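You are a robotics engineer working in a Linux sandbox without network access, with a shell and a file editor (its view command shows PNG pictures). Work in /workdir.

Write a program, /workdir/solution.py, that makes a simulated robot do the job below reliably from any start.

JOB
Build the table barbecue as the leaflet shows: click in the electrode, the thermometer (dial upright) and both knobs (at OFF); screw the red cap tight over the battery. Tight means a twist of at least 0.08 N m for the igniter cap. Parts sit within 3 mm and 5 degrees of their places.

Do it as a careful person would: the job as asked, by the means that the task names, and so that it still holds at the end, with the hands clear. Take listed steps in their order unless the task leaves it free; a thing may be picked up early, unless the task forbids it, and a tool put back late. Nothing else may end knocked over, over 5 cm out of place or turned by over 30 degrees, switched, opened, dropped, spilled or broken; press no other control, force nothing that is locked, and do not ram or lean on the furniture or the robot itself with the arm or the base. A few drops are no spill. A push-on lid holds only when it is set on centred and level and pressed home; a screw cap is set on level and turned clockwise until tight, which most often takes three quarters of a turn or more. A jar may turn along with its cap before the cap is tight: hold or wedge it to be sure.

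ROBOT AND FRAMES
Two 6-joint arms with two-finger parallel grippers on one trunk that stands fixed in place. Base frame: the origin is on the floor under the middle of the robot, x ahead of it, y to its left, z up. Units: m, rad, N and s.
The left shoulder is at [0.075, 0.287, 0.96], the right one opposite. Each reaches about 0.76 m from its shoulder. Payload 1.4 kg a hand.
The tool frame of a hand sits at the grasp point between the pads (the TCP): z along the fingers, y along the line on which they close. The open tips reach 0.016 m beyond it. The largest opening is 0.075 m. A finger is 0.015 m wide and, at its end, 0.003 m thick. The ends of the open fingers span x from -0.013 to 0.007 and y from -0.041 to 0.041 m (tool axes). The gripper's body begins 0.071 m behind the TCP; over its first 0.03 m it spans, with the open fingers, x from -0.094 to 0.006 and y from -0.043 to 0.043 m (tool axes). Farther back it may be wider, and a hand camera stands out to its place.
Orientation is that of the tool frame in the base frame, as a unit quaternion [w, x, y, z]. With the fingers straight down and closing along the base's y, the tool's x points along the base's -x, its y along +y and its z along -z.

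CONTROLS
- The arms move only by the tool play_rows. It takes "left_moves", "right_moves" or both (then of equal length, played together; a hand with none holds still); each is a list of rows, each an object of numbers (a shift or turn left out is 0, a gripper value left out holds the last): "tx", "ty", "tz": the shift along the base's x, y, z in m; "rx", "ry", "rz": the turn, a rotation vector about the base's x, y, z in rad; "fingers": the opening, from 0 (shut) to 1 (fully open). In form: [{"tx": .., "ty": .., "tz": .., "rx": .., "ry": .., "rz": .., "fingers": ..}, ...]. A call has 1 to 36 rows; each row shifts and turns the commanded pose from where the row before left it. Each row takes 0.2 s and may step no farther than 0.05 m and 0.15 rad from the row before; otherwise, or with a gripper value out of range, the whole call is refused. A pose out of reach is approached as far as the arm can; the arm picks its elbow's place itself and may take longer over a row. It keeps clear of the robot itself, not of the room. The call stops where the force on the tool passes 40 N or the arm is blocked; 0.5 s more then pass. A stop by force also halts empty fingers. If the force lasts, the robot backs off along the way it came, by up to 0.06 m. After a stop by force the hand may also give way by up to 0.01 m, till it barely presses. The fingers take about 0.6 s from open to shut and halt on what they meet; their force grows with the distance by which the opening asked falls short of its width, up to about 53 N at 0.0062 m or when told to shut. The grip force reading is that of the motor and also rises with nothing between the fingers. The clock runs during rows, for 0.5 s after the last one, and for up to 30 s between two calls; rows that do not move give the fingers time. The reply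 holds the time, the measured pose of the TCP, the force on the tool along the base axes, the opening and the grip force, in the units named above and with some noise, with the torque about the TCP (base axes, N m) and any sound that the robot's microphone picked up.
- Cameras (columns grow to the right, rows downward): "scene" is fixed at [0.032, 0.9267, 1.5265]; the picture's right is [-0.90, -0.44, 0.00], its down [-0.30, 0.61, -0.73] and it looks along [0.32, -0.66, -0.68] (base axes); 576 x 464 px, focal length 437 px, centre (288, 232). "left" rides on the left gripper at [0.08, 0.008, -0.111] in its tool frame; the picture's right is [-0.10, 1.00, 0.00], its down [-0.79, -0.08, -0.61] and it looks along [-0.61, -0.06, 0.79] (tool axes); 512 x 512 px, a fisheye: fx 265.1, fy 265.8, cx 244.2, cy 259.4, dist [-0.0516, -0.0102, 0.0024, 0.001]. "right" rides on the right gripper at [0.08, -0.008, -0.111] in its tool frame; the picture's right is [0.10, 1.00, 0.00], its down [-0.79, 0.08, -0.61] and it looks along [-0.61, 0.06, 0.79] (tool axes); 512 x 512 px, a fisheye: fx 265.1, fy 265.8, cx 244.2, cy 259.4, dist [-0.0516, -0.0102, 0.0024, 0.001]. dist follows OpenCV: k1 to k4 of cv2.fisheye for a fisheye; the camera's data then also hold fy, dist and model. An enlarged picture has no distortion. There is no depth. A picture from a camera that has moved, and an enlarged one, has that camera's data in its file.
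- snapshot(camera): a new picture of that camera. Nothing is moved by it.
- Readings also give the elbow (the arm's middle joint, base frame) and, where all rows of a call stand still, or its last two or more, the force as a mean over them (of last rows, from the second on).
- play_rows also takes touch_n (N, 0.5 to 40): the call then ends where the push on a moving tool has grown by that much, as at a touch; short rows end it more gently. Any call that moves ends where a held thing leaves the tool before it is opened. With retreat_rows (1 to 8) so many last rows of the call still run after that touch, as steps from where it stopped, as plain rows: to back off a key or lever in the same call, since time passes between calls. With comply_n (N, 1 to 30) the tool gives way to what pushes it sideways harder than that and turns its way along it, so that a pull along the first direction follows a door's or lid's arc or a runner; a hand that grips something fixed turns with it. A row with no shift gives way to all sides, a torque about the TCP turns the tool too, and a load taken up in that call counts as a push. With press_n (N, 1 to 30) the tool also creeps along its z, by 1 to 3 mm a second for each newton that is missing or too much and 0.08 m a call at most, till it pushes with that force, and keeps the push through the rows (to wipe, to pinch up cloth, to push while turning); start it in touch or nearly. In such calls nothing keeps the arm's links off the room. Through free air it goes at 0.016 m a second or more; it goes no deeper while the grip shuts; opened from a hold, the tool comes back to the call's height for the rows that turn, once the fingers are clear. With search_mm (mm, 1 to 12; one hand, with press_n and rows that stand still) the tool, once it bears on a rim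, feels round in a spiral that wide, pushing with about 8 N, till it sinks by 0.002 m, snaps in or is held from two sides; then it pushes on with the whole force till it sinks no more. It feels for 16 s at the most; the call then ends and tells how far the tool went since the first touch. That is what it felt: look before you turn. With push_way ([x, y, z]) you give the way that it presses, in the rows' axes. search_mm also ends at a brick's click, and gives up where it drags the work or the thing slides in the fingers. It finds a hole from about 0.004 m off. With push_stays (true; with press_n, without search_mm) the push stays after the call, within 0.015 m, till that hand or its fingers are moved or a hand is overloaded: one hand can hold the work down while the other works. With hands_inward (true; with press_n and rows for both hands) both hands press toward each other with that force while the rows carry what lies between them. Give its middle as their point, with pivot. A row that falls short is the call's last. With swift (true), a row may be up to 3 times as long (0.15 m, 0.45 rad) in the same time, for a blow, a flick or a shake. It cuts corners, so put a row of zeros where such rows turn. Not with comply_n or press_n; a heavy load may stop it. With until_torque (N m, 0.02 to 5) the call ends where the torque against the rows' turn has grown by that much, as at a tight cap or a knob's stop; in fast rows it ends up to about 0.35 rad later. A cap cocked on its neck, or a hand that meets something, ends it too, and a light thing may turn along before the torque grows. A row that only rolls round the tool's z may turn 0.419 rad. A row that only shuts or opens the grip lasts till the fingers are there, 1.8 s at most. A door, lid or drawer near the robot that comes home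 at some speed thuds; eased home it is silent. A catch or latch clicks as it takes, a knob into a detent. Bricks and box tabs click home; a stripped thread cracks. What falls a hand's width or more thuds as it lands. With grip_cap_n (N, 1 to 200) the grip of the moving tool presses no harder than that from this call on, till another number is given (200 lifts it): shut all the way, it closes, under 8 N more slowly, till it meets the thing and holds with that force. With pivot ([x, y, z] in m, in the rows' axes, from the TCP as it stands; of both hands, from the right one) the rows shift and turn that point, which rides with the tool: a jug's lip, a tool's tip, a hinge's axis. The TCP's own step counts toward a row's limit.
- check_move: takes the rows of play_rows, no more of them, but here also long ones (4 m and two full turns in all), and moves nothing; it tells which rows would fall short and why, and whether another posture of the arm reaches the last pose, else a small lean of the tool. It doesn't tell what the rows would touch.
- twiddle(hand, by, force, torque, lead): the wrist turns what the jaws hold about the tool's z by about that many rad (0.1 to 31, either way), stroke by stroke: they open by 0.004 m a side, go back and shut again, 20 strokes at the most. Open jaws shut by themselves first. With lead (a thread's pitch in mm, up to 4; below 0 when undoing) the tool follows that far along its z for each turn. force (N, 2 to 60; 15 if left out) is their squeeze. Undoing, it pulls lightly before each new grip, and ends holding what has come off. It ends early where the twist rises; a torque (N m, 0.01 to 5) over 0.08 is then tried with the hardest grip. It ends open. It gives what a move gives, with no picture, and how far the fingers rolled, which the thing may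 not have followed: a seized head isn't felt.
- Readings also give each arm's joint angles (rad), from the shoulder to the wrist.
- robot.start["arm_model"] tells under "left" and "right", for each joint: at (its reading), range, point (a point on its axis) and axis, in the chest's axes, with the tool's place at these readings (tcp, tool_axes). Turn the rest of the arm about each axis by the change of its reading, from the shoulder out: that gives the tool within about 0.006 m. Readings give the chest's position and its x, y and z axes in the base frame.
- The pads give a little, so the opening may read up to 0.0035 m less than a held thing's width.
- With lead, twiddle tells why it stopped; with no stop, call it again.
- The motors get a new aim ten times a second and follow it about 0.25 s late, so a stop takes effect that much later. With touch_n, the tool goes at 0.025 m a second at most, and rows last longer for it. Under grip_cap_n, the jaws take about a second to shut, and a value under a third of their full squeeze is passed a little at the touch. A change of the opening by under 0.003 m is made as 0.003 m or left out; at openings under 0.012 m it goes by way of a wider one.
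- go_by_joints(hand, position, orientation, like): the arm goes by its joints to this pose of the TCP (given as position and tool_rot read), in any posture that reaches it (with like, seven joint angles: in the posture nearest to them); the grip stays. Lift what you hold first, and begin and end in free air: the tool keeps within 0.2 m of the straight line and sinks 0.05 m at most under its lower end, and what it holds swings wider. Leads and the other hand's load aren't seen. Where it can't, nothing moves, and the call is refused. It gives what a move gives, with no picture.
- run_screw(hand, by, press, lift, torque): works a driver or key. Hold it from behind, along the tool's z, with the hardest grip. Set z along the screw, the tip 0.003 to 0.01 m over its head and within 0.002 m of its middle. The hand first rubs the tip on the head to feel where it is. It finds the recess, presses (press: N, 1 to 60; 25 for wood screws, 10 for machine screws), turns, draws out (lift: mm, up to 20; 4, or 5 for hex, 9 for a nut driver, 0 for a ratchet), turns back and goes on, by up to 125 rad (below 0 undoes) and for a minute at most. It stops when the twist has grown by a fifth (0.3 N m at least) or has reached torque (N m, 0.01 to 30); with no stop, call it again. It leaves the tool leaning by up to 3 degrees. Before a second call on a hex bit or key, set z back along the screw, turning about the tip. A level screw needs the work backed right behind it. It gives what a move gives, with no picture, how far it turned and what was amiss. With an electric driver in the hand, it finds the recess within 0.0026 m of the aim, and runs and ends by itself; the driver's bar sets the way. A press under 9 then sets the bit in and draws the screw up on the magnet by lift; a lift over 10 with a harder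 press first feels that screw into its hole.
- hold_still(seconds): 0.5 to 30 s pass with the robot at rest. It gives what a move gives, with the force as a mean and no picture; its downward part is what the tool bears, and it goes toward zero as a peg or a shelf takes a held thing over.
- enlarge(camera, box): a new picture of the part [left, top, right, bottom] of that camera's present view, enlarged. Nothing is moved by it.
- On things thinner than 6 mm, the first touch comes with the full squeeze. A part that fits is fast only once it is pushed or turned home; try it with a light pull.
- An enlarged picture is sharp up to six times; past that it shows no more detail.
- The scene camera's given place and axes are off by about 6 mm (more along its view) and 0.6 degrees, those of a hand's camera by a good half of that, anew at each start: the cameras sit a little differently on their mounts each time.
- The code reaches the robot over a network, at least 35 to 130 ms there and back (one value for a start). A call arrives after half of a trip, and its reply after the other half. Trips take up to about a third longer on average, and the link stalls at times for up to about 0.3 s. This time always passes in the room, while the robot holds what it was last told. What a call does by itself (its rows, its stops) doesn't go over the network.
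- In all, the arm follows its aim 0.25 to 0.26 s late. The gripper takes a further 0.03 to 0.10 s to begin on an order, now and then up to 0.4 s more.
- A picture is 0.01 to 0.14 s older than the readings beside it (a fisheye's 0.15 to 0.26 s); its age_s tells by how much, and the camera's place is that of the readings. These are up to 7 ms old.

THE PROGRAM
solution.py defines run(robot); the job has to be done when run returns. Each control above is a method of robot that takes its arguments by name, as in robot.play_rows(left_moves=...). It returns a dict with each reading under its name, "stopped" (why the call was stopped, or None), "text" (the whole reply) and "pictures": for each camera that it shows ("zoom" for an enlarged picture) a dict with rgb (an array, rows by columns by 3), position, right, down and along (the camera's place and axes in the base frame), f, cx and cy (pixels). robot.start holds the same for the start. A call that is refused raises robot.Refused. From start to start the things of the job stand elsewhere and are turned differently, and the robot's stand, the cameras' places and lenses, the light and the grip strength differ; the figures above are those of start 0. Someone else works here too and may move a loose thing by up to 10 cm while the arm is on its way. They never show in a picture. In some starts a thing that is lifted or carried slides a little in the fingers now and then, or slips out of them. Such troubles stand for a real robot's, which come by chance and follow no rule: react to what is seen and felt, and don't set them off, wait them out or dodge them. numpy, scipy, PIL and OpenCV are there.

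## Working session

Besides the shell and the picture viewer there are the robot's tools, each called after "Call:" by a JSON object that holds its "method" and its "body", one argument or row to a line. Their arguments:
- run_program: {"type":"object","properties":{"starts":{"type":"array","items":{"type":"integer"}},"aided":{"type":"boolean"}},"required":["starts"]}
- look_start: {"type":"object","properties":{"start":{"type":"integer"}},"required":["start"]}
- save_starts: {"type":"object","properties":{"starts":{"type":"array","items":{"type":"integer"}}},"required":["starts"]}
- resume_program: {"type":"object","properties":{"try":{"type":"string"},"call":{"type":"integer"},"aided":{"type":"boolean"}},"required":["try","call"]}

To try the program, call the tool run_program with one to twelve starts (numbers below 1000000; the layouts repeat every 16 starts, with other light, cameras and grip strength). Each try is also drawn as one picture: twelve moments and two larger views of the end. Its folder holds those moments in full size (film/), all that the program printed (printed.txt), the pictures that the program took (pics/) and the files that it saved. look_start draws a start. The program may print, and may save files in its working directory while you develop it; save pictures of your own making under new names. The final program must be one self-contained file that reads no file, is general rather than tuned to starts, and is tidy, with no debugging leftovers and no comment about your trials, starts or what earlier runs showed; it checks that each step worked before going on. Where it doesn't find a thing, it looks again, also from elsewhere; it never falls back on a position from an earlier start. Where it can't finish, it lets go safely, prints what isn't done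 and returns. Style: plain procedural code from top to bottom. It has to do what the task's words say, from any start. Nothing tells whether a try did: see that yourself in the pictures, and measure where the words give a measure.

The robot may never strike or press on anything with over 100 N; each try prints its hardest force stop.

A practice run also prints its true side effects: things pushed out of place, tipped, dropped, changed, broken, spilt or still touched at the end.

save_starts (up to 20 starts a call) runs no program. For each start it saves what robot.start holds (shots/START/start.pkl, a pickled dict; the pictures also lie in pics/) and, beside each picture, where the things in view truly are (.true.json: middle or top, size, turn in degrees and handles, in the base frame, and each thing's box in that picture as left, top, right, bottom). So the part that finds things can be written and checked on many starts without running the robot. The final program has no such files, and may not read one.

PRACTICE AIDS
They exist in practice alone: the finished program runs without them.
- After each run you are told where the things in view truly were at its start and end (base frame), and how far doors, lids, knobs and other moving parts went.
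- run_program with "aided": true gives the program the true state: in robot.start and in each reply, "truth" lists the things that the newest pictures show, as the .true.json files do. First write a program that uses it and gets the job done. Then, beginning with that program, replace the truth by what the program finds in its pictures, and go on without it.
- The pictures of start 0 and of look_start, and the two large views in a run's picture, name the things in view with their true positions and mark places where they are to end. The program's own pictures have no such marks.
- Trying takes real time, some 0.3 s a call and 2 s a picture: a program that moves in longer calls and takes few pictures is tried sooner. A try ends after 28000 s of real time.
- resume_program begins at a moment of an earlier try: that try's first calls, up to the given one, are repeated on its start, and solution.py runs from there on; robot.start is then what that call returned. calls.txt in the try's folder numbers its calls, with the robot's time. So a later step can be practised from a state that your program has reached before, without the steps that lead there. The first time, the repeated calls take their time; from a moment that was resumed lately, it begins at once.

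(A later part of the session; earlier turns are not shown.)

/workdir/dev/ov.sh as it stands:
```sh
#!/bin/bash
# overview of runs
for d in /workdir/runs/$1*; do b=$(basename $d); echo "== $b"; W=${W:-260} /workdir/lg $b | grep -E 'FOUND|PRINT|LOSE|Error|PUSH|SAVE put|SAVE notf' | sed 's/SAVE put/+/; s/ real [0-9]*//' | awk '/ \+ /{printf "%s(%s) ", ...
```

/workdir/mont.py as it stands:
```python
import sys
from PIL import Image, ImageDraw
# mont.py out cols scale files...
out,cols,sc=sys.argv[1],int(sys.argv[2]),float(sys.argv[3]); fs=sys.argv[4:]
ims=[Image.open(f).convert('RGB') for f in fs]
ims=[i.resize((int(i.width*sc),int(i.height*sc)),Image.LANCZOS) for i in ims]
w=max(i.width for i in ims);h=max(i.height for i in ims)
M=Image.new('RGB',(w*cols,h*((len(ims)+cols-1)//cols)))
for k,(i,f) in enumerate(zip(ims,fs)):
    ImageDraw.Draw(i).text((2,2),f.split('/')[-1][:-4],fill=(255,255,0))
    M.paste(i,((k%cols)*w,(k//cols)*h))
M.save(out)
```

```bash
cd /workdir && dev/ov.sh 041 | cut -c1-330; W=170 ./lg 041_start33 | grep -nE "shifted" | head -3;  W=170 ./lg 041_start33 | grep -B14 -m1 "TROUBLE.*shifted"; W=170 ./lg 041_start33 | grep -B22 -m1 "TROUBLE.*sit right"
```

```text
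== 041_start33
 53 111 FOUND firebox 2/0; hood 3/1; grate 1 2/0; tent 1 2/0; tent 2 2/1; rack nan/nan; burner 1 4/1; cup 4/0; thermometer 4/1; knob 1 4/0; battery 2/0; electrode 1/0; grate 2 3/0; tent 3 1/1; burner 2 3/1; knob 2 2/0; cap 5/0; stand [-0.4 -11.] MISSING []
electrode(173) cup(218) burner(294) 
 312 466 PRINT burner: it has shifted in the fingers
burner(397) tent(462) 
 515 712 PRINT tent: it does not sit right
 565 768 PRINT tent: it does not sit right
 616 825 PRINT tent: it does not sit right
 665 881 PRINT tent: it does not sit right
 738 977 PRINT tent: out of reach
 743 986 PRINT tent: there is no place to set it down
 746 997 PRINT tent: there is no place to set it down
 746 997 PRINT tent: there is no place to set it down
 749 1010 PRINT tent: there is no place to set it down
 749 1010 PRINT tent: there is no place to set it down
 749 1010 PRINT tent: there is no place to set it down
 749 1010 PRINT tent: there is no place to set it down
 749 1010 PRINT tent: there is no place to set it down
 749 1010 PRINT left hand: there is no place to set it down
 753 1021 PRINT Not done: tent, tent, grate, grate, knob, knob, battery, cap, hood, thermometer
== 041_start36
 45 87 FOUND firebox 3/0; hood 3/0; tent 1 4/0; tent 2 4/0; tent 3 2/0; rack nan/nan; burner 1 5/0; burner 2 6/0; cup 2/1; thermometer 4/0; battery 2/0; electrode 2/0; knob 1 3/3; knob 2 5/1; cap 5/0; grate 1 5/0; grate 2 3/0; stand [4.3 -9.] MISSING []
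electrode(164) 
 205 310 PRINT cup: it does not sit right
cup(245) 
 258 390 PRINT burner: it has shifted in the fingers
 263 399 PRINT burner: there is no place to set it down
 263 399 LOSE burner 1
 286 446 PRINT burner: it slipped out
 286 446 LOSE burner 2
 404 675 PRINT burner: it has shifted in the fingers
 454 746 PRINT burner: it has shifted in the fingers
burner(488) 
 570 971 SAVE notfound
RuntimeError: not found burner
 570 971 PRINT >", line 154, in choose_part
RuntimeError: not found burner
480: 312 466 TROUBLE take it has shifted in the fingers
481: 312 466 PRINT burner: it has shifted in the fingers
 299 450 > [7. -4.1 5.9] did [10.4 -6. 6.9] at [3. -1.7 0.7] F [-3.6 -1.2 0.8] 
 300 452 > [-2.8 1.5 -0.6] did [-2. 1.3 0.1] at [1. -0.4 0.8] F [3.8 1.1 -1.3] 
 300 452 home_in 2 calls [-7.4 4.3 -6.2] -> [1. -0.4 0.8] rot [0.7 -0.6 0.2]
 302 454 see burner 1 302 Z False 0.44 319 0.0 0.0 0.0 |0.0 0.0 0.0
 303 455 > [0.8 -0.5 1.5] did [3.8 0.7 4.6] at [2.8 1.4 2.7] F [0.5 -0.1 -1.] 
 304 456 > [-2.7 -1.3 -2.6] did [-6. -1.2 -4.4] at [-3.2 0.1 -1.6] F [4.6 1.3 -1.4] 
 305 458 > [3. -0.1 1.5] did [1.7 -0.3 -2.1] at [-1.6 -0.2 -3.7] F [-3.4 -0.9 1.1] 
 305 458 home_in 3 calls [-1. 0.6 -1.9] -> [-1.6 -0.2 -3.7] rot [-0. 0.4 0.]
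 306 459 > [0.9 0.1 -4.] w [-1. 0. 0.] did [1.1 -0.7 -3.7] at [-0.5 -0.9 4.6] F [-3.8 -1.1 0.9] 
 307 460 > [0.3 0.5 -4.] w [-1. 0. 0.] did [1.2 0.3 -3.2] at [0.7 -0.6 1.4] F [-0.8 -0.5 0.9] 
 308 461 > [-0.4 0.4 -1.9] w [-0.5 0. -0.] did [-0.3 0.6 -1.2] at [0.4 -0. 0.2] F [-1.4 -0.6 0.8] 
 308 461 lower 3 calls [-1.6 -0.2 8.3] -> [0.4 -0. 0.2] rot [-0. -0.1 -0.1]
 312 466 see burner 1 312 Z False 0.35 342 0.0 0.0 0.0 |-0.0 0.0 0.0
 312 466 see burner 1 312 Z False 0.43 336 0.0 0.0 0.0 |-0.0 0.0 0.0
 312 466 TROUBLE take it has shifted in the fingers
 498 694 > [0.1 -0.1 -2.5] w [-0.6 0. 0.] did [0.4 -0.3 -4.] at [0.2 -0.2 19.6] F [1.5 -0.6 0.3] 
 499 696 > [-0.1 0.1 -2.5] w [-0. 0. 0.] did [1.7 -0.2 0.4] at [1.9 -0.4 20.] F [-2.8 0.8 -0.7] 
 500 697 > [-0. 0. -2.5] did [-0.4 0.1 -1.8] at [1.5 -0.3 18.2] F [-1.8 0.3 0.3] 
 501 698 > [-0.9 0.2 -2.5] w [-0.2 0. 0.] did [-1.4 0.3 -3.6] at [0.1 -0. 14.5] F [0.2 -0.3 0.1] 
 502 699 > [-0. 0. -2.5] w [-0.6 0. 0.] did [-0.1 0.2 -2.8] at [-0.1 0.1 11.8] F [1.1 -0.3 0.3] 
 503 700 > [0. -0.1 -2.5] w [-0.2 0. 0.] did [-0. 0.3 -0.7] at [-0.1 0.4 11.] F [-0.4 0.2 0.8] 
 504 702 > [0. -0. -2.5] w [-0.5 0. 0.] did [0.1 0. -2.8] at [-0. 0.4 8.2] F [-0.4 0.4 0.4] 
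 505 703 > [0. -0.3 -2.5] w [-0.5 0. 0.] did [-0.1 0.2 -3.2] at [-0.2 0.6 5.] F [-1.3 0.3 0.1] 
 506 704 > [0.1 -0.4 -2.5] w [-0.6 0. 0.] did [0.3 -0.2 -0.4] at [0.1 0.5 4.6] F [-0.4 0.3 2.7] 
 507 705 > [-0. -0. -2.5] w [-0.6 0. 0.] did [0.1 0.4 -0.3] at [0.2 0.9 4.3] F [-1.8 0.8 6.9] 
 508 706 > [0. 0. 2.3] did [0.1 -0.7 0.2] at [0.3 0.1 4.5] F [0.6 -0.2 0.2] 
 508 706 lower 15 calls [-0.1 0.1 32.6] -> [0.3 0.1 4.5] rot [-0.3 0.2 -0.2]
 509 706 see firebox 509 W True 0.76 413 0.9 -0.7 0.5 |-0.1 -0.1 -0.0
 509 706 see tent 3 509 W True 0.57 66 -0.3 -0.0 0.2 |-0.0 0.0 -0.0
 509 706 SEAT tent 3 believed -0.7 -0.7 0.1 |-0.3 -0.2 -0.2 true [-1. -1.5 0.] tilt 0 yaw -180
 509 706 LET_GO tent 3
 512 712 CHECK_SEATED tent 3
 513 712 see firebox 513 W True 0.75 620 1.3 -0.6 0.7 |-0.1 -0.2 -0.1
 513 712 see tent 3 513 W True 0.74 107 -2.1 -0.3 0.1 |-0.5 0.2 0.1
 514 712 see tent 3 514 Z True 0.72 107 -0.1 0.3 -0.1 |0.4 -0.5 0.0
 515 712 see tent 1 515 W True 0.63 109 0.1 -0.2 -0.5 |-0.0 0.1 -0.1
 515 712 see tent 3 515 W True 0.73 107 -0.8 -0.0 0.4 |-0.1 0.0 -0.0
 515 712 TROUBLE check_seated it does not sit right
```

```bash
cd /workdir && rm -f v/a.png; python mont.py v/a.png 3 0.9 runs/041_start33/ov/{0302,0312,0509,0513,0514,0515}.png
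```

```text
(no output)
```

View /workdir/v/a.png

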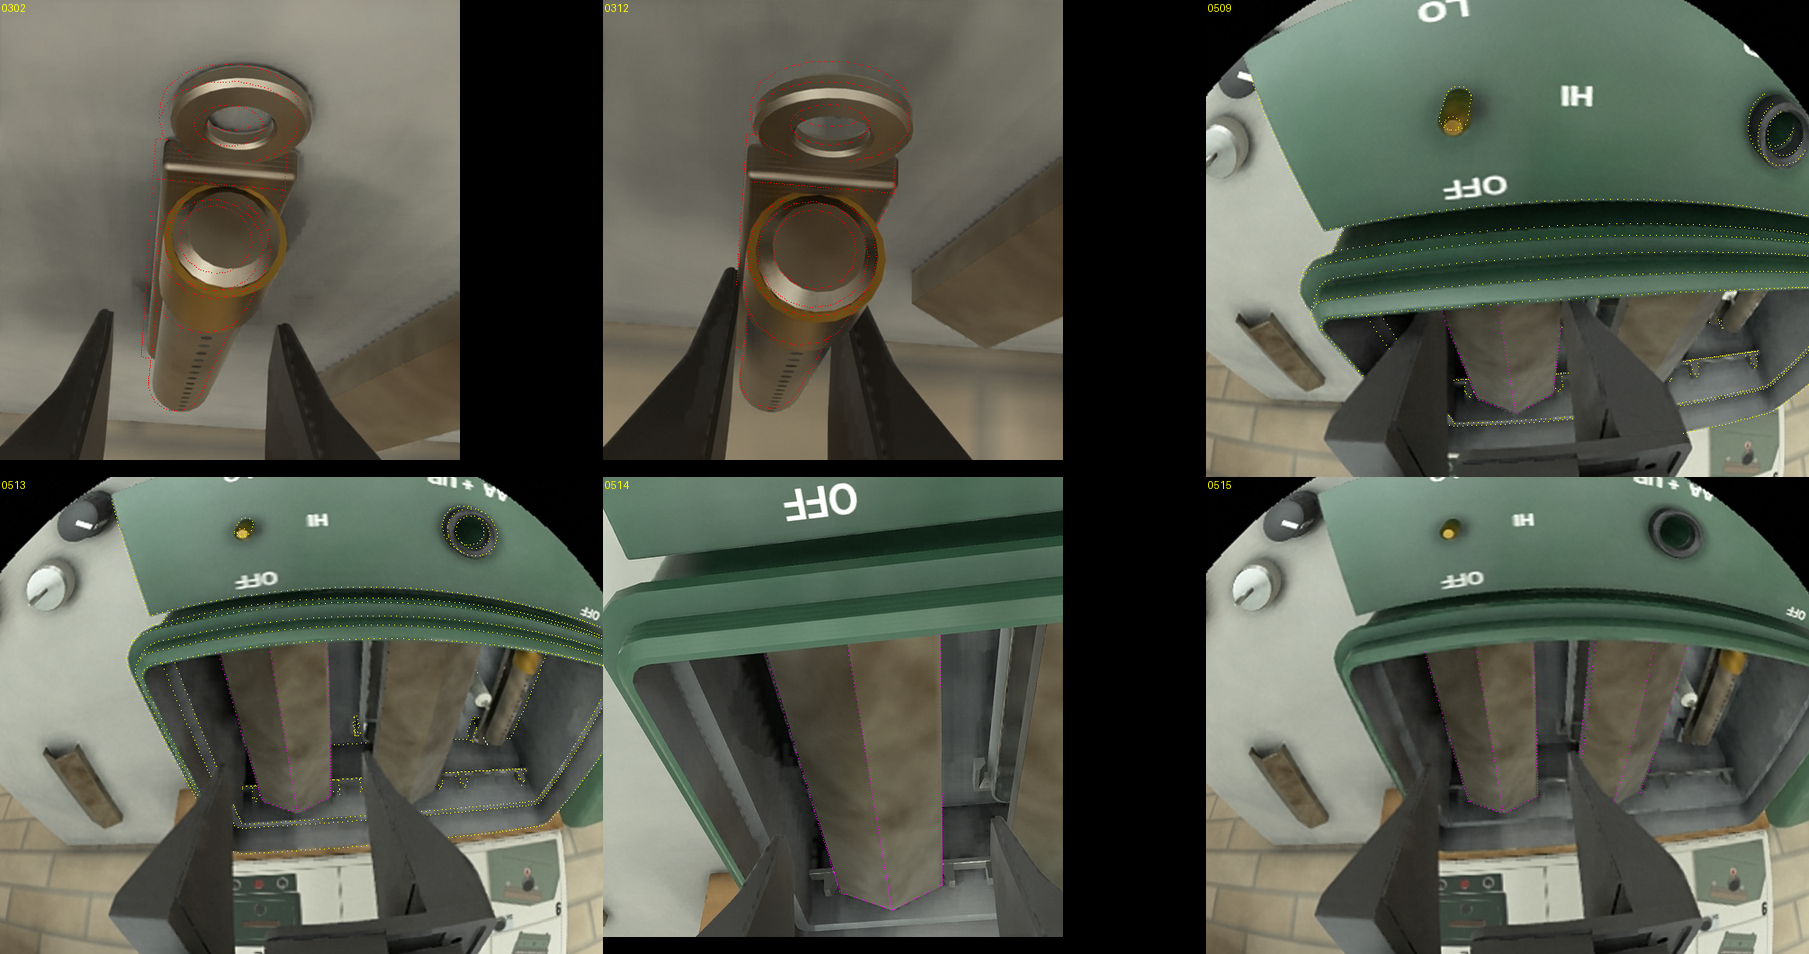

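```bash
cd /workdir; ls; wc -l src/*.py
```

```text
build.py
dev
lg
mont.py
pics
runs
shots
solution.py
src
start0
v
   108 src/a_base.py
   110 src/b_mesh.py
   231 src/c_models.py
   192 src/d_fit.py
    85 src/e_arm.py
   225 src/f_world.py
   267 src/g_motion.py
   143 src/h_sight.py
   353 src/i_find.py
   225 src/j_plan.py
   224 src/k_handle.py
    83 src/l_turn.py
   179 src/m_job.py
  2425 total
```

```bash
cd /workdir; cat src/a_base.py src/b_mesh.py src/c_models.py
```

```text
"""Builds the table barbecue with two soft arms, guided by the hand cameras."""
import functools
import itertools

import cv2
import numpy as np
from scipy.spatial import ConvexHull, cKDTree
from scipy.spatial.transform import Rotation

cv2.setNumThreads(1)
MM = 0.001
DEG = np.pi / 180
UP = np.array([0.0, 0.0, 1.0])

# ---------------------------------------------------------------- poses


def rot_x(a):
    c, s = np.cos(a), np.sin(a)
    return np.array([[1, 0, 0], [0, c, -s], [0, s, c]])


def rot_y(a):
    c, s = np.cos(a), np.sin(a)
    return np.array([[c, 0, s], [0, 1, 0], [-s, 0, c]])


def rot_z(a):
    c, s = np.cos(a), np.sin(a)
    return np.array([[c, -s, 0], [s, c, 0], [0, 0, 1]])


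def rot(vector):
    return cv2.Rodrigues(np.asarray(vector, float))[0]


def rotvec(R):
    return Rotation.from_matrix(R).as_rotvec()


def pose(R=np.eye(3), p=(0, 0, 0)):
    T = np.eye(4)
    T[:3, :3] = R
    T[:3, 3] = p
    return T


def shift(x, y, z):
    return pose(p=(x, y, z))


def spin(a):
    return pose(rot_z(a))


def raised(T, height):
    return shift(0, 0, height) @ T


def inverse(T):
    return np.linalg.inv(T)


def carry(T, points):
    """Points moved by a pose, or by each of a stack of poses."""
    moved = np.atleast_2d(points) @ np.swapaxes(T[..., :3, :3], -1, -2) + T[..., None, :3, 3]
    return moved if np.ndim(points) > 1 else moved[..., 0, :]


def nudge(T, step):
    """T shifted by step[:3] and turned by step[3:] about its origin, both in the outer axes."""
    return pose(rot(step[3:]) @ T[:3, :3], T[:3, 3] + step[:3])


def step_to(A, B):
    """The step for which nudge(A, step) is B."""
    return np.r_[B[:3, 3] - A[:3, 3], rotvec(B[:3, :3] @ A[:3, :3].T)]


def skew(v):
    return np.array([[0, -v[2], v[1]], [v[2], 0, -v[0]], [-v[1], v[0], 0]])


def norm(v):
    return np.linalg.norm(v, axis=-1)


def unit(v):
    return v / (norm(v)[..., None] + 1e-12)


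def wrap(a):
    return (a + np.pi) % (2 * np.pi) - np.pi


def yaw_of(T):
    return np.arctan2(T[1, 0] - T[0, 1], T[0, 0] + T[1, 1])


def tilt_of(T):
    return np.arccos(np.clip(T[..., 2, 2], -1, 1))


def pointing(yaw, pitch=0.0):
    """The tool's axes with the fingers down and the camera at the back of this heading, tipped ahead by pitch."""
    return rot_z(yaw) @ rot_y(-pitch) @ np.diag([-1.0, 1.0, -1.0])


# ---------------------------------------------------------------- meshes (given in mm)

PAINTS = {"table": (140, 142, 140), "green": (62, 104, 76), "grey": (125, 130, 135), "steel": (135, 133, 128),
          "brass": (150, 115, 35), "black": (35, 36, 38), "iron": (50, 50, 52), "shade": (8, 8, 8),
          "white": (215, 215, 205),
          "red": (165, 45, 42), "blue": (30, 60, 125), "brown": (95, 82, 64), "wood": (110, 78, 60),
          "beech": (185, 140, 85), "hand": (58, 60, 64), "lime": (70, 150, 80), "paper": (215, 215, 205)}
PAINT_NUMBER = {name: i for i, name in enumerate(PAINTS)}


def tones(rgb):
    """Lightness and two tints on a log scale, so that steps do not depend on exposure or colour cast."""
    v = np.log(np.asarray(rgb, np.float32) + 14)
    r, g, b = v[..., 0], v[..., 1], v[..., 2]
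    return np.stack([(r + g + b) / 3, 2 * (r - g), 2 * (b - (r + g) / 2)], -1)


PAINT_TONES = tones(list(PAINTS.values()))


def loft(rings, paint, closed=False):
    """Skin over anticlockwise outlines; paint names one colour, or one for each band."""
    rings = np.asarray(rings, float)
    count, k = rings.shape[:2]
    bands = count if closed else count - 1
    paints = [paint] * bands if isinstance(paint, str) else paint
    faces = [(i * k + j, i * k + (j + 1) % k, (i + 1) % count * k + (j + 1) % k, (i + 1) % count * k + j)
             for i in range(bands) for j in range(k)]
    colours = [paints[i] for i in range(bands) for _ in range(k)]
    if not closed:
        for j in range((k - 1) // 2):
            quad = (j, j + 1, k - 2 - j, k - 1 - j)
            faces += [quad[::-1], tuple((count - 1) * k + q for q in quad)]
            colours += [paints[0], paints[-1]]
    return rings.reshape(-1, 3), np.array(faces), [PAINT_NUMBER[c] for c in colours]


def lathe(profile, paint, x=0, y=0, closed=False, sides=24):
    a = np.arange(sides) * 2 * np.pi / sides
    return loft([np.c_[x + r * np.cos(a), y + r * np.sin(a), np.full(sides, z)] for r, z in profile], paint, closed)


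def outline(hx, hy, z, radius=0, x=0, y=0):
    """A rectangle with these half sizes, with round corners if it has a radius."""
    turns = np.linspace(0, np.pi / 2, 5) if radius else [0]
    return [(x + sx * (hx - radius) + radius * np.cos(a + k * np.pi / 2),
             y + sy * (hy - radius) + radius * np.sin(a + k * np.pi / 2), z)
            for k, (sx, sy) in enumerate([(1, 1), (-1, 1), (-1, -1), (1, -1)]) for a in turns]


def block(x, y, hx, hy, z0, z1, paint):
    return loft([outline(hx, hy, z0, 0, x, y), outline(hx, hy, z1, 0, x, y)], paint)


def prism(section, y0, y1, paint):
    """An anticlockwise (x, z) section drawn out along y."""
    return loft([[(x, y, z) for x, z in section] for y in (y1, y0)], paint)


def turned(piece, R, offset=(0, 0, 0)):
    return piece[0] @ R.T + offset, piece[1], piece[2]


def solid(pieces):
    """One mesh in metres, with its edges; an edge is marked where the surface folds or changes colour."""
    starts = np.cumsum([0] + [len(p[0]) for p in pieces])
    points = np.vstack([p[0] for p in pieces]) * MM
    faces = np.vstack([p[1] + s for p, s in zip(pieces, starts)])
    paint = np.concatenate([p[2] for p in pieces])
    corners = points[faces]
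    normals = unit(np.cross(corners[:, 2] - corners[:, 0], corners[:, 3] - corners[:, 1]))
    sides = {}
    for f, quad in enumerate(faces.tolist()):
        for a, b in zip(quad, quad[1:] + quad[:1]):
            if a != b:
                sides.setdefault((min(a, b), max(a, b)), []).append(f)
    edges = np.array([(a, b, f[0], f[-1]) for (a, b), f in sides.items()])
    f, g = edges[:, 2], edges[:, 3]
    marked = ((normals[f] * normals[g]).sum(1) < 0.85) | (paint[f] != paint[g])
    return dict(points=points, faces=faces, paint=paint, normals=normals, edges=edges, marked=marked)


def shell(pieces, spacing=8):
    """Convex pieces for keeping clear: the planes of each, and dots along their edges."""
    planes = [np.unique(ConvexHull(points * MM).equations.round(5), axis=0) for points, _, _ in pieces]
    dots = [np.linspace(points[a], points[b], 2 + int(norm(points[a] - points[b]) / spacing))
            for points, faces, _ in pieces for quad in faces for a, b in zip(quad, np.roll(quad, 1)) if a < b]
    dots = np.vstack(dots) * MM
    kept = np.unique(np.rint(dots / (0.3 * spacing * MM)), axis=0, return_index=True)[1]
    return dict(planes=np.vstack(planes).astype(np.float32), starts=np.cumsum([0] + [len(p) for p in planes[:-1]]),
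                dots=dots[kept], low=dots.min(0), high=dots.max(0))


def clearance(points, bodies, enough=0.03):
    """The least distance, up to enough, of each set of points (..., n, 3) from bodies given as (shell, pose)."""
    flat = points.reshape(-1, 3).astype(np.float32)
    least = np.full(len(flat), enough, np.float32)
    for body, T in bodies:
        corners = carry(T, np.stack(np.meshgrid(*zip(body["low"], body["high"])), -1).reshape(-1, 3))
        near, back = np.arange(len(flat)), inverse(T).astype(np.float32)
        for k in (2, 1, 0):
            column = flat[near, k]
            near = near[(column < corners[:, k].max() + enough) & (column > corners[:, k].min() - enough)]
        for first in range(0, len(near), 4000):
            some = near[first:first + 4000]
            heights = body["planes"][:, :3] @ carry(back, flat[some]).T + body["planes"][:, 3:]
            least[some] = np.minimum(least[some], np.maximum.reduceat(heights, body["starts"]).min(0))
    return least.reshape(points.shape[:-1]).min(-1)


# ---------------------------------------------------------------- the hand's shape, in the tool's axes

# z, then the edges in x, then the inner and the outer face beyond half the opening
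FINGER = [(-65, -89.3, 6, 4.1, 23.4), (-55, -81.2, 6.1, 3.5, 24.9), (-40, -54.2, 6.2, 2.6, 18.9),
          (-25, -39.1, 6.3, 1.6, 12.5), (-12, -28.1, 6.4, 0.8, 7.3), (0, -17.4, 6.5, 0.5, 5.25), (14, -4, 6.5, 0.1, 3),
          (16, -3, 4.5, 0, 2.2)]
WIDEST = 0.075
WRIST_PIECES = [block(-44, 0, 50, 43, -101, -66, "hand"), lathe([(31, -215), (31, -101)], "hand", -44, sides=8),
                block(35, 0, 50, 8, -138, -124, "hand"), block(90, 0, 16, 22, -142, -106, "hand")]


def finger_pieces(gap, first=0, last=len(FINGER)):
    rings = np.array([[(b, o, z), (a, o, z), (a, i, z), (b, i, z)] for z, a, b, i, o in FINGER[first:last]], float)
    rings[..., 1] += gap / MM / 2
    return [loft(rings, "hand"), loft(rings[:, ::-1] * (1, -1, 1), "hand")]


@functools.cache
def hand_shape(gap):
    fingers = finger_pieces(gap, 0, 3) + finger_pieces(gap, 2, 5) + finger_pieces(gap, 4)
    body = shell(fingers + WRIST_PIECES, 18)
    body["dots"] = np.vstack([body["dots"][body["dots"][:, 2] < -0.03], shell(fingers[2:], 7)["dots"]])
    return dict(mesh=solid(finger_pieces(gap) + WRIST_PIECES[:2]), shell=body,
                hull=body["dots"][ConvexHull(body["dots"]).vertices])


def hand_at(gap):
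    return hand_shape(round(float(min(gap, WIDEST)) * 2, 3) / 2)


# ---------------------------------------------------------------- the things, each upright on z = 0


def tube(profile, paint, height, sides=16):
    return turned(lathe(profile, paint, sides=sides), rot_x(-np.pi / 2), (0, 0, height))


def firebox_pieces():
    """The panel is at -y; the origin lies under the middle of the box."""
    body = loft([outline(125.5, 81.4, 27, 10.4), outline(130.5, 86, 104, 12.4), outline(136, 91, 104, 16.4),
                 outline(136, 91, 108, 16.4), outline(130, 85, 108, 10.4), outline(130, 85, 115, 10.4),
                 outline(126, 81.1, 118, 6.4), outline(126, 81.1, 97.5, 6.4), outline(120, 75, 97.5, 1),
                 outline(120, 75, 29.5, 1)], ["green"] * 6 + ["grey"] * 3)
    walls = [block(0, 0, 126, 82, 0, 29.5, "green")]
    fittings = [block(0, -121.8, 125, 30.2, 46, 95, "green"),
                lathe([(10.7, 95), (10.7, 99.8), (7.3, 99.8), (7.3, 95)], "black", 0, -122, sides=16),
                lathe([(5.9, 29.5), (5.9, 39.3)], "steel", -52, 0, sides=16),
                lathe([(2, 39.3), (2, 47), (1, 49)], "brass", -52, 0, sides=10)]
    for s in (-1, 1):
        walls += [loft([outline(3, 82, 29.5, 0, s * 123), outline(5.2, 86, 97.5, 0, s * 125.2)], "green"),
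                  block(0, s * 80.5, 126, 5.5, 29.5, 97.5, "green"),
                  block(s * 128, 0, 2, 85, 97.5, 118, "green"), block(0, s * 83, 130, 2, 97.5, 118, "green"),
                  block(s * 131, 0, 5, 91, 103, 108, "green"), block(0, s * 86, 136, 5, 103, 108, "green")]
        fittings += [lathe([(2.6, 95), (2.6, 106.7), (1.4, 109.2)], "brass", s * 80, -122, sides=12),
                     lathe([(3.3, 41), (3.3, 48.6), (2.1, 51.6)], "brass", s * 80, -57, sides=12),
                     lathe([(2.25, 41), (2.25, 49.2), (1.1, 51.7)], "steel", s * 80, 57, sides=8),
                     block(0, s * 72.4, 120, 3.3, 68.6, 68.7, "steel")]
        for e in (-1, 1):
            fittings += [block(s * 80, e * 57.1, 10.8, 8.9, 29.5, 41, "grey"),
                         block(s * 25.9, 1.1 + e * 53.9, 6.4, 1.25, 29.5, 37.6, "steel"),
                         block(s * 31.1, 1.1 + e * 48.7, 1.25, 6.4, 29.5, 37.6, "steel")]
            fittings += [prism([(e * x, 81.4), (e * x - 3, 77.4), (e * x - 3, 68.7), (e * x + 3, 68.7), (e * x + 3, 77.4)],
                               s * 72.4 - 3.3, s * 72.4 + 3.3, "steel") for x in (29.1, 50.9, 109.1)]
    return [body] + fittings, walls + fittings


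def stand_pieces():
    foot = block(0, 0, 66.7, 215, 0, 89, "beech")
    leaflet = turned(block(0, 0, 1.5, 205, 0, 292.4, "paper"), rot_y(0.286), (-67, 0, 90))
    behind = prism([(-72, 0), (66, 0), (66, 375), (12, 375), (-72, 90)], -217, 217, "beech")
    return [foot, leaflet], [behind]


def rack_pieces():
    wood = block(0, 0, 25, 55, 0, 24, "beech")
    return [wood] + [lathe([(r, 24), (r, 24.1)], "black", 0, y, sides=12) for r, y in ((2.5, -29), (7, 31))], [wood]


def electrode_pieces():
    return ([lathe([(5.7, 0), (6.2, 0.6), (6.2, 20.8), (3, 23.9)], "white", sides=20),
             lathe([(1, 23.9), (1, 28.9)], "grey", sides=6)],
            [lathe([(6.4, 0), (6.4, 21), (1, 29)], "white", sides=12)])


def cup_pieces():
    return ([loft([outline(26.4, 48.6, 0, 7), outline(28, 49.5, 22, 7), outline(27, 48.5, 22, 6),
                   outline(25.5, 47.7, 3, 6)], "steel")], [block(0, 0, 28, 49.5, 0, 22, "steel")])


def burner_pieces():
    """The brass end is at -y."""
    rings = [lathe([(outer, 0), (outer, 2.5), (inner, 2.5), (inner, 0)], "steel", 0, y, True, 16)
             for outer, inner, y in ((9.6, 4.8, -57), (9.3, 3.3, 57))]
    body = tube([(5.5, -46), (7.5, -44.1), (8.7, -44), (8.7, -27.2), (7.5, -27.1), (7.5, 46.6), (5.5, 48.6)],
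                ["brown", "brass", "brass", "brass", "brown", "brown"], 14.2)
    return (rings + [block(0, 0, 9.9, 48.5, 0, 6.6, "brown"), body],
            [block(0, 0, 10, 48.5, 0, 23, "brown"), block(0, 0, 9.6, 66.5, 0, 3, "steel")])


def tent_pieces():
    roof = [(0, 22), (-25, 9.6), (-25, 0), (-22.5, 0), (-22.5, 7), (0, 18.5), (22.5, 7), (22.5, 0), (25, 0), (25, 9.6)]
    points, faces, paint = prism(roof, -74, 74, "brown")
    ends = np.array([(0, 1, 4, 5), (1, 2, 3, 4), (5, 6, 9, 0), (6, 7, 8, 9)])
    faces = np.vstack([faces[:10], ends[:, ::-1], ends + 10])
    return [(points, faces, paint[:1] * len(faces))], [prism(roof[:3] + roof[-2:], -74, 74, "brown")]


def grate_pieces():
    ends = [block(0, s * 76.3, 62, 3.2, 0, 13, "iron") for s in (-1, 1)]
    bars = [block(x, 0, 2.4, 73.1, 0.8, 12.8, "iron") for x in (-59.7, -48.4, -37, -11.4, 0, 11.4, 37, 48.4, 59.7)]
    top_lit = [PAINT_NUMBER["shade"]] * 5 + [PAINT_NUMBER["iron"]]
    shadows = [block(x, 0, 12, 75, 0.9, 1, "iron") for x in (-48.4, 0, 48.4)]
    groups = [block(x, 0, 13.8, 73.1, 0, 13, "iron") for x in (-48.4, 0, 48.4)]
    return [(points, faces, top_lit) for points, faces, _ in ends + bars] + shadows, ends + groups


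def knob_pieces():
    """The white mark points along +y."""
    return ([lathe([(18, 0), (18, 4.5), (14.6, 5.5), (15, 21.9)], "black", sides=32),
             block(0, 7, 1.8, 6.1, 23.6, 23.7, "white")], [lathe([(18, 0), (18, 24)], "black", sides=12)])


def battery_pieces():
    return ([lathe([(7.1, 0), (7.1, 33.6), (7.1, 48.5)], ["blue", "steel"]),
             lathe([(2.75, 48.5), (2.75, 50.2)], "steel", sides=12)], [lathe([(7.3, 0), (7.3, 50)], "blue", sides=12)])


def cap_pieces():
    return [lathe([(14.7, 1.5), (14.7, 21.3)], "red", sides=32)], [lathe([(15.3, 0), (15.3, 24)], "red", sides=12)]


def hood_pieces():
    """The thermometer's hole is at -y."""
    bends = np.radians([0, 15, 30, 45, 60, 72, 82, 89.9])
    dome = loft([outline(100.4 + 34.1 * np.cos(t) ** 0.8, 54.4 + 34.8 * np.cos(t) ** 0.8, 63.4 * np.sin(t) ** 0.9, 9 + 12 * t)
                 for t in bends], "green")
    grommet = lathe([(12.2, 63.4), (12.2, 67.7), (11.4, 68.8), (5, 68.8), (2.8, 66.5), (2.79, 66.5)],
                    ["green", "steel", "steel", "steel", "black"], 0, -38)
    handle = turned(prism([p[:2] for p in outline(9.8, 7.6, 0, 2, 12.4, 97.8)], -60.3, 60.3, "wood"), rot_z(np.pi / 2))
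    posts = [lathe([(5, 63.4), (5, 90.2)], "steel", s * 48, 12.4, sides=12) for s in (-1, 1)]
    rough = loft([outline(135, 89.5, 0), outline(133, 88, 25), outline(122, 76, 54), outline(108, 62, 64)], "green")
    return [dome, grommet, handle] + posts, [rough, block(0, -38, 12, 12, 63, 69, "steel"), block(0, 12.4, 60.5, 10, 90, 106, "wood")] + posts


def thermometer_pieces():
    """The top of the dial is at +y."""
    arc = [(r * np.cos(a), r * np.sin(a)) for r, way in ((16.15, 1), (13.85, -1)) for a in np.linspace(0.79, 1.49, 4)[::way]]
    return ([lathe([(0.5, -0.8), (2.55, 3.2), (2.55, 24.25)], "steel", sides=12),
             lathe([(20, 24.25), (20, 34.25), (18.6, 36), (16.9, 36), (16.89, 36)], ["steel"] * 3 + ["black"], sides=32),
             turned(block(7.6, 0, 6.1, 0.6, 36, 36.1, "red"), rot_z(-2.4)),
             lathe([(1.5, 36), (1.5, 36.15)], "white", sides=8),
             loft([[(x, y, z) for x, y in arc] for z in (36, 36.05)], "lime")],
            [lathe([(2.5, 0), (2.5, 24)], "steel", sides=6), lathe([(20.3, 24), (20.3, 36)], "steel", sides=16)])


def pad_middle(pitch, overlap):
    """The point of the pad that lies this far over the lowest point of a finger that is tipped by pitch."""
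    x, z = np.meshgrid(np.arange(-14, 7, 0.2), np.arange(-10, 16.1, 0.2))
    levels, back, front = np.array(FINGER)[:, :3].T
    pad = np.stack([x, 0 * x, z], -1)[(x >= np.interp(z, levels, back)) & (x <= np.interp(z, levels, front))]
    heights = pad @ pointing(0, pitch)[2]
    return pad[abs(heights - heights.min() - overlap) < 0.2].mean(0) * MM


def grips(points, yaws, pitches, overlap, width, tilt=0, roll=0, price=0):
    """Ways to hold a thing by these points as it lies tilted by tilt; the fingertips pass the point by overlap."""
    ways = []
    for pitch in pitches:
        pad = pad_middle(pitch * DEG, overlap)
        for (point, extra), yaw in itertools.product(points, yaws):
            R = rot_y(-tilt * DEG) @ rot_x(roll * DEG) @ pointing(yaw * DEG, pitch * DEG)
            point = np.array(point) * MM
            ways.append((pose(R, point - R @ pad), point, width * MM, price + extra + (pitch / 50) ** 2))
    return ways


def kind(pieces, turns=1, rests=(np.eye(4),)):
    """turns is the order of its symmetry about z; rests are the poses in which it can lie on the table."""
    return dict(mesh=solid(pieces[0]), shell=shell(pieces[1]), turns=turns, rests=rests, echoes=[])


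def part(pieces, turns, ways, slack, squeeze, rests=(np.eye(4),)):
    """A thing to be handled: the ways to hold it, how much wider the fingers open, and their force."""
    facts = kind(pieces, turns, rests)
    tools, points, widths, costs = map(np.array, zip(*ways))
    return dict(facts, tools=tools, points=points, widths=widths, costs=costs, slack=slack * MM, squeeze=squeeze,
                shunned=np.zeros((2, len(costs))))


def lying(tilt, height, middle=0):
    return raised(pose(rot_y(tilt * DEG)), height * MM) @ shift(0, 0, -middle * MM)


def along(reach, height, price, count=5):
    return [((0, y, height), price * (y / reach) ** 2) for y in np.linspace(-reach, reach, count)]


ROUND = 24
LEANS, AROUND, ALONG, ACROSS = range(-40, 51, 5), range(0, 360, 15), (0, 180), (90, 270)
KINDS = {}


def describe_kinds():
    upright = np.eye(4)
    dial = [((0, 0, 30), 0)]
    handle = [((x, 12.4, 98), (x / 15) ** 2) for x in (-10, 0, 10)]
    KINDS.update(
        firebox=kind(firebox_pieces()), stand=kind(stand_pieces()), rack=kind(rack_pieces()),
        electrode=part(electrode_pieces(), ROUND, grips([((0, 0, 14), 0)], [0], LEANS, 7, 12)
                       + grips([((0, 0, 12), 0)], ALONG, LEANS, 4.6, 12, 90), 12, 30, (upright, lying(90, 6, 12))),
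        cup=part(cup_pieces(), 2, grips(along(24, 16, 0.5), [90], LEANS, 8, 55)
                 + grips([((0, 48.5, 16), 0)], ALONG, LEANS, 6, 1, price=2), 14, 6),
        burner=part(burner_pieces(), 1, grips(along(22, 4.8, 0.6), ACROSS, LEANS, 3.6, 19.8), 14, 30),
        tent=part(tent_pieces(), 2, grips(along(60, 6, 3.2, 9), [90], LEANS, 4.8, 50), 14, 25),
        grate=part(grate_pieces(), 2, grips(along(10, 8, 1) + [((x, 0, 8), 3) for x in (-48.4, 48.4)], [90], LEANS, 6.5, 27.6),
                   15, 50),
        knob=part(knob_pieces(), 1, grips([((0, 0, 16), 0)], AROUND, range(-40, 41, 10), 7, 30), 14, 50),
        battery=part(battery_pieces(), ROUND, grips([((0, 0, 44), 0)], [0], LEANS, 5.5, 14)
                     + grips([((0, 0, 30), 0)], ALONG, LEANS, 5.5, 14, 90), 16, 25, (upright, lying(90, 7, 25))),
        cap=part(cap_pieces(), ROUND, grips([((0, 0, 16), 0)], [0], LEANS, 8, 30), 14, 20),
        hood=part(hood_pieces(), 1, grips(handle, ALONG, range(-60, 61, 5), 12, 19.6)
                  + grips(handle, ALONG, LEANS, 12, 24, roll=40, price=1), 20, 50),
        thermometer=part(thermometer_pieces(), ROUND, grips(dial, [0], range(-60, 76, 5), 6, 40)
                         + grips(dial, ALONG, range(-25, 16, 5), 7, 40, 90, price=1)
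                         + grips(dial, [0], LEANS, 4.8, 40, 180), 14, 30,
                         (lying(52, 0.9), lying(90, 20, 30), lying(180, 36))))
    KINDS["grate"]["echoes"] = [shift(s * x, s * y, 0) for x, y in MM * np.array([(48.4, 0), (11.4, 0), (4.8, 0), (0, 6.4)])
                                for s in (1, -1)]
    KINDS["tent"]["echoes"] = [shift(0, y * MM, 0) for y in (-18, -9, 9, 18)]
```

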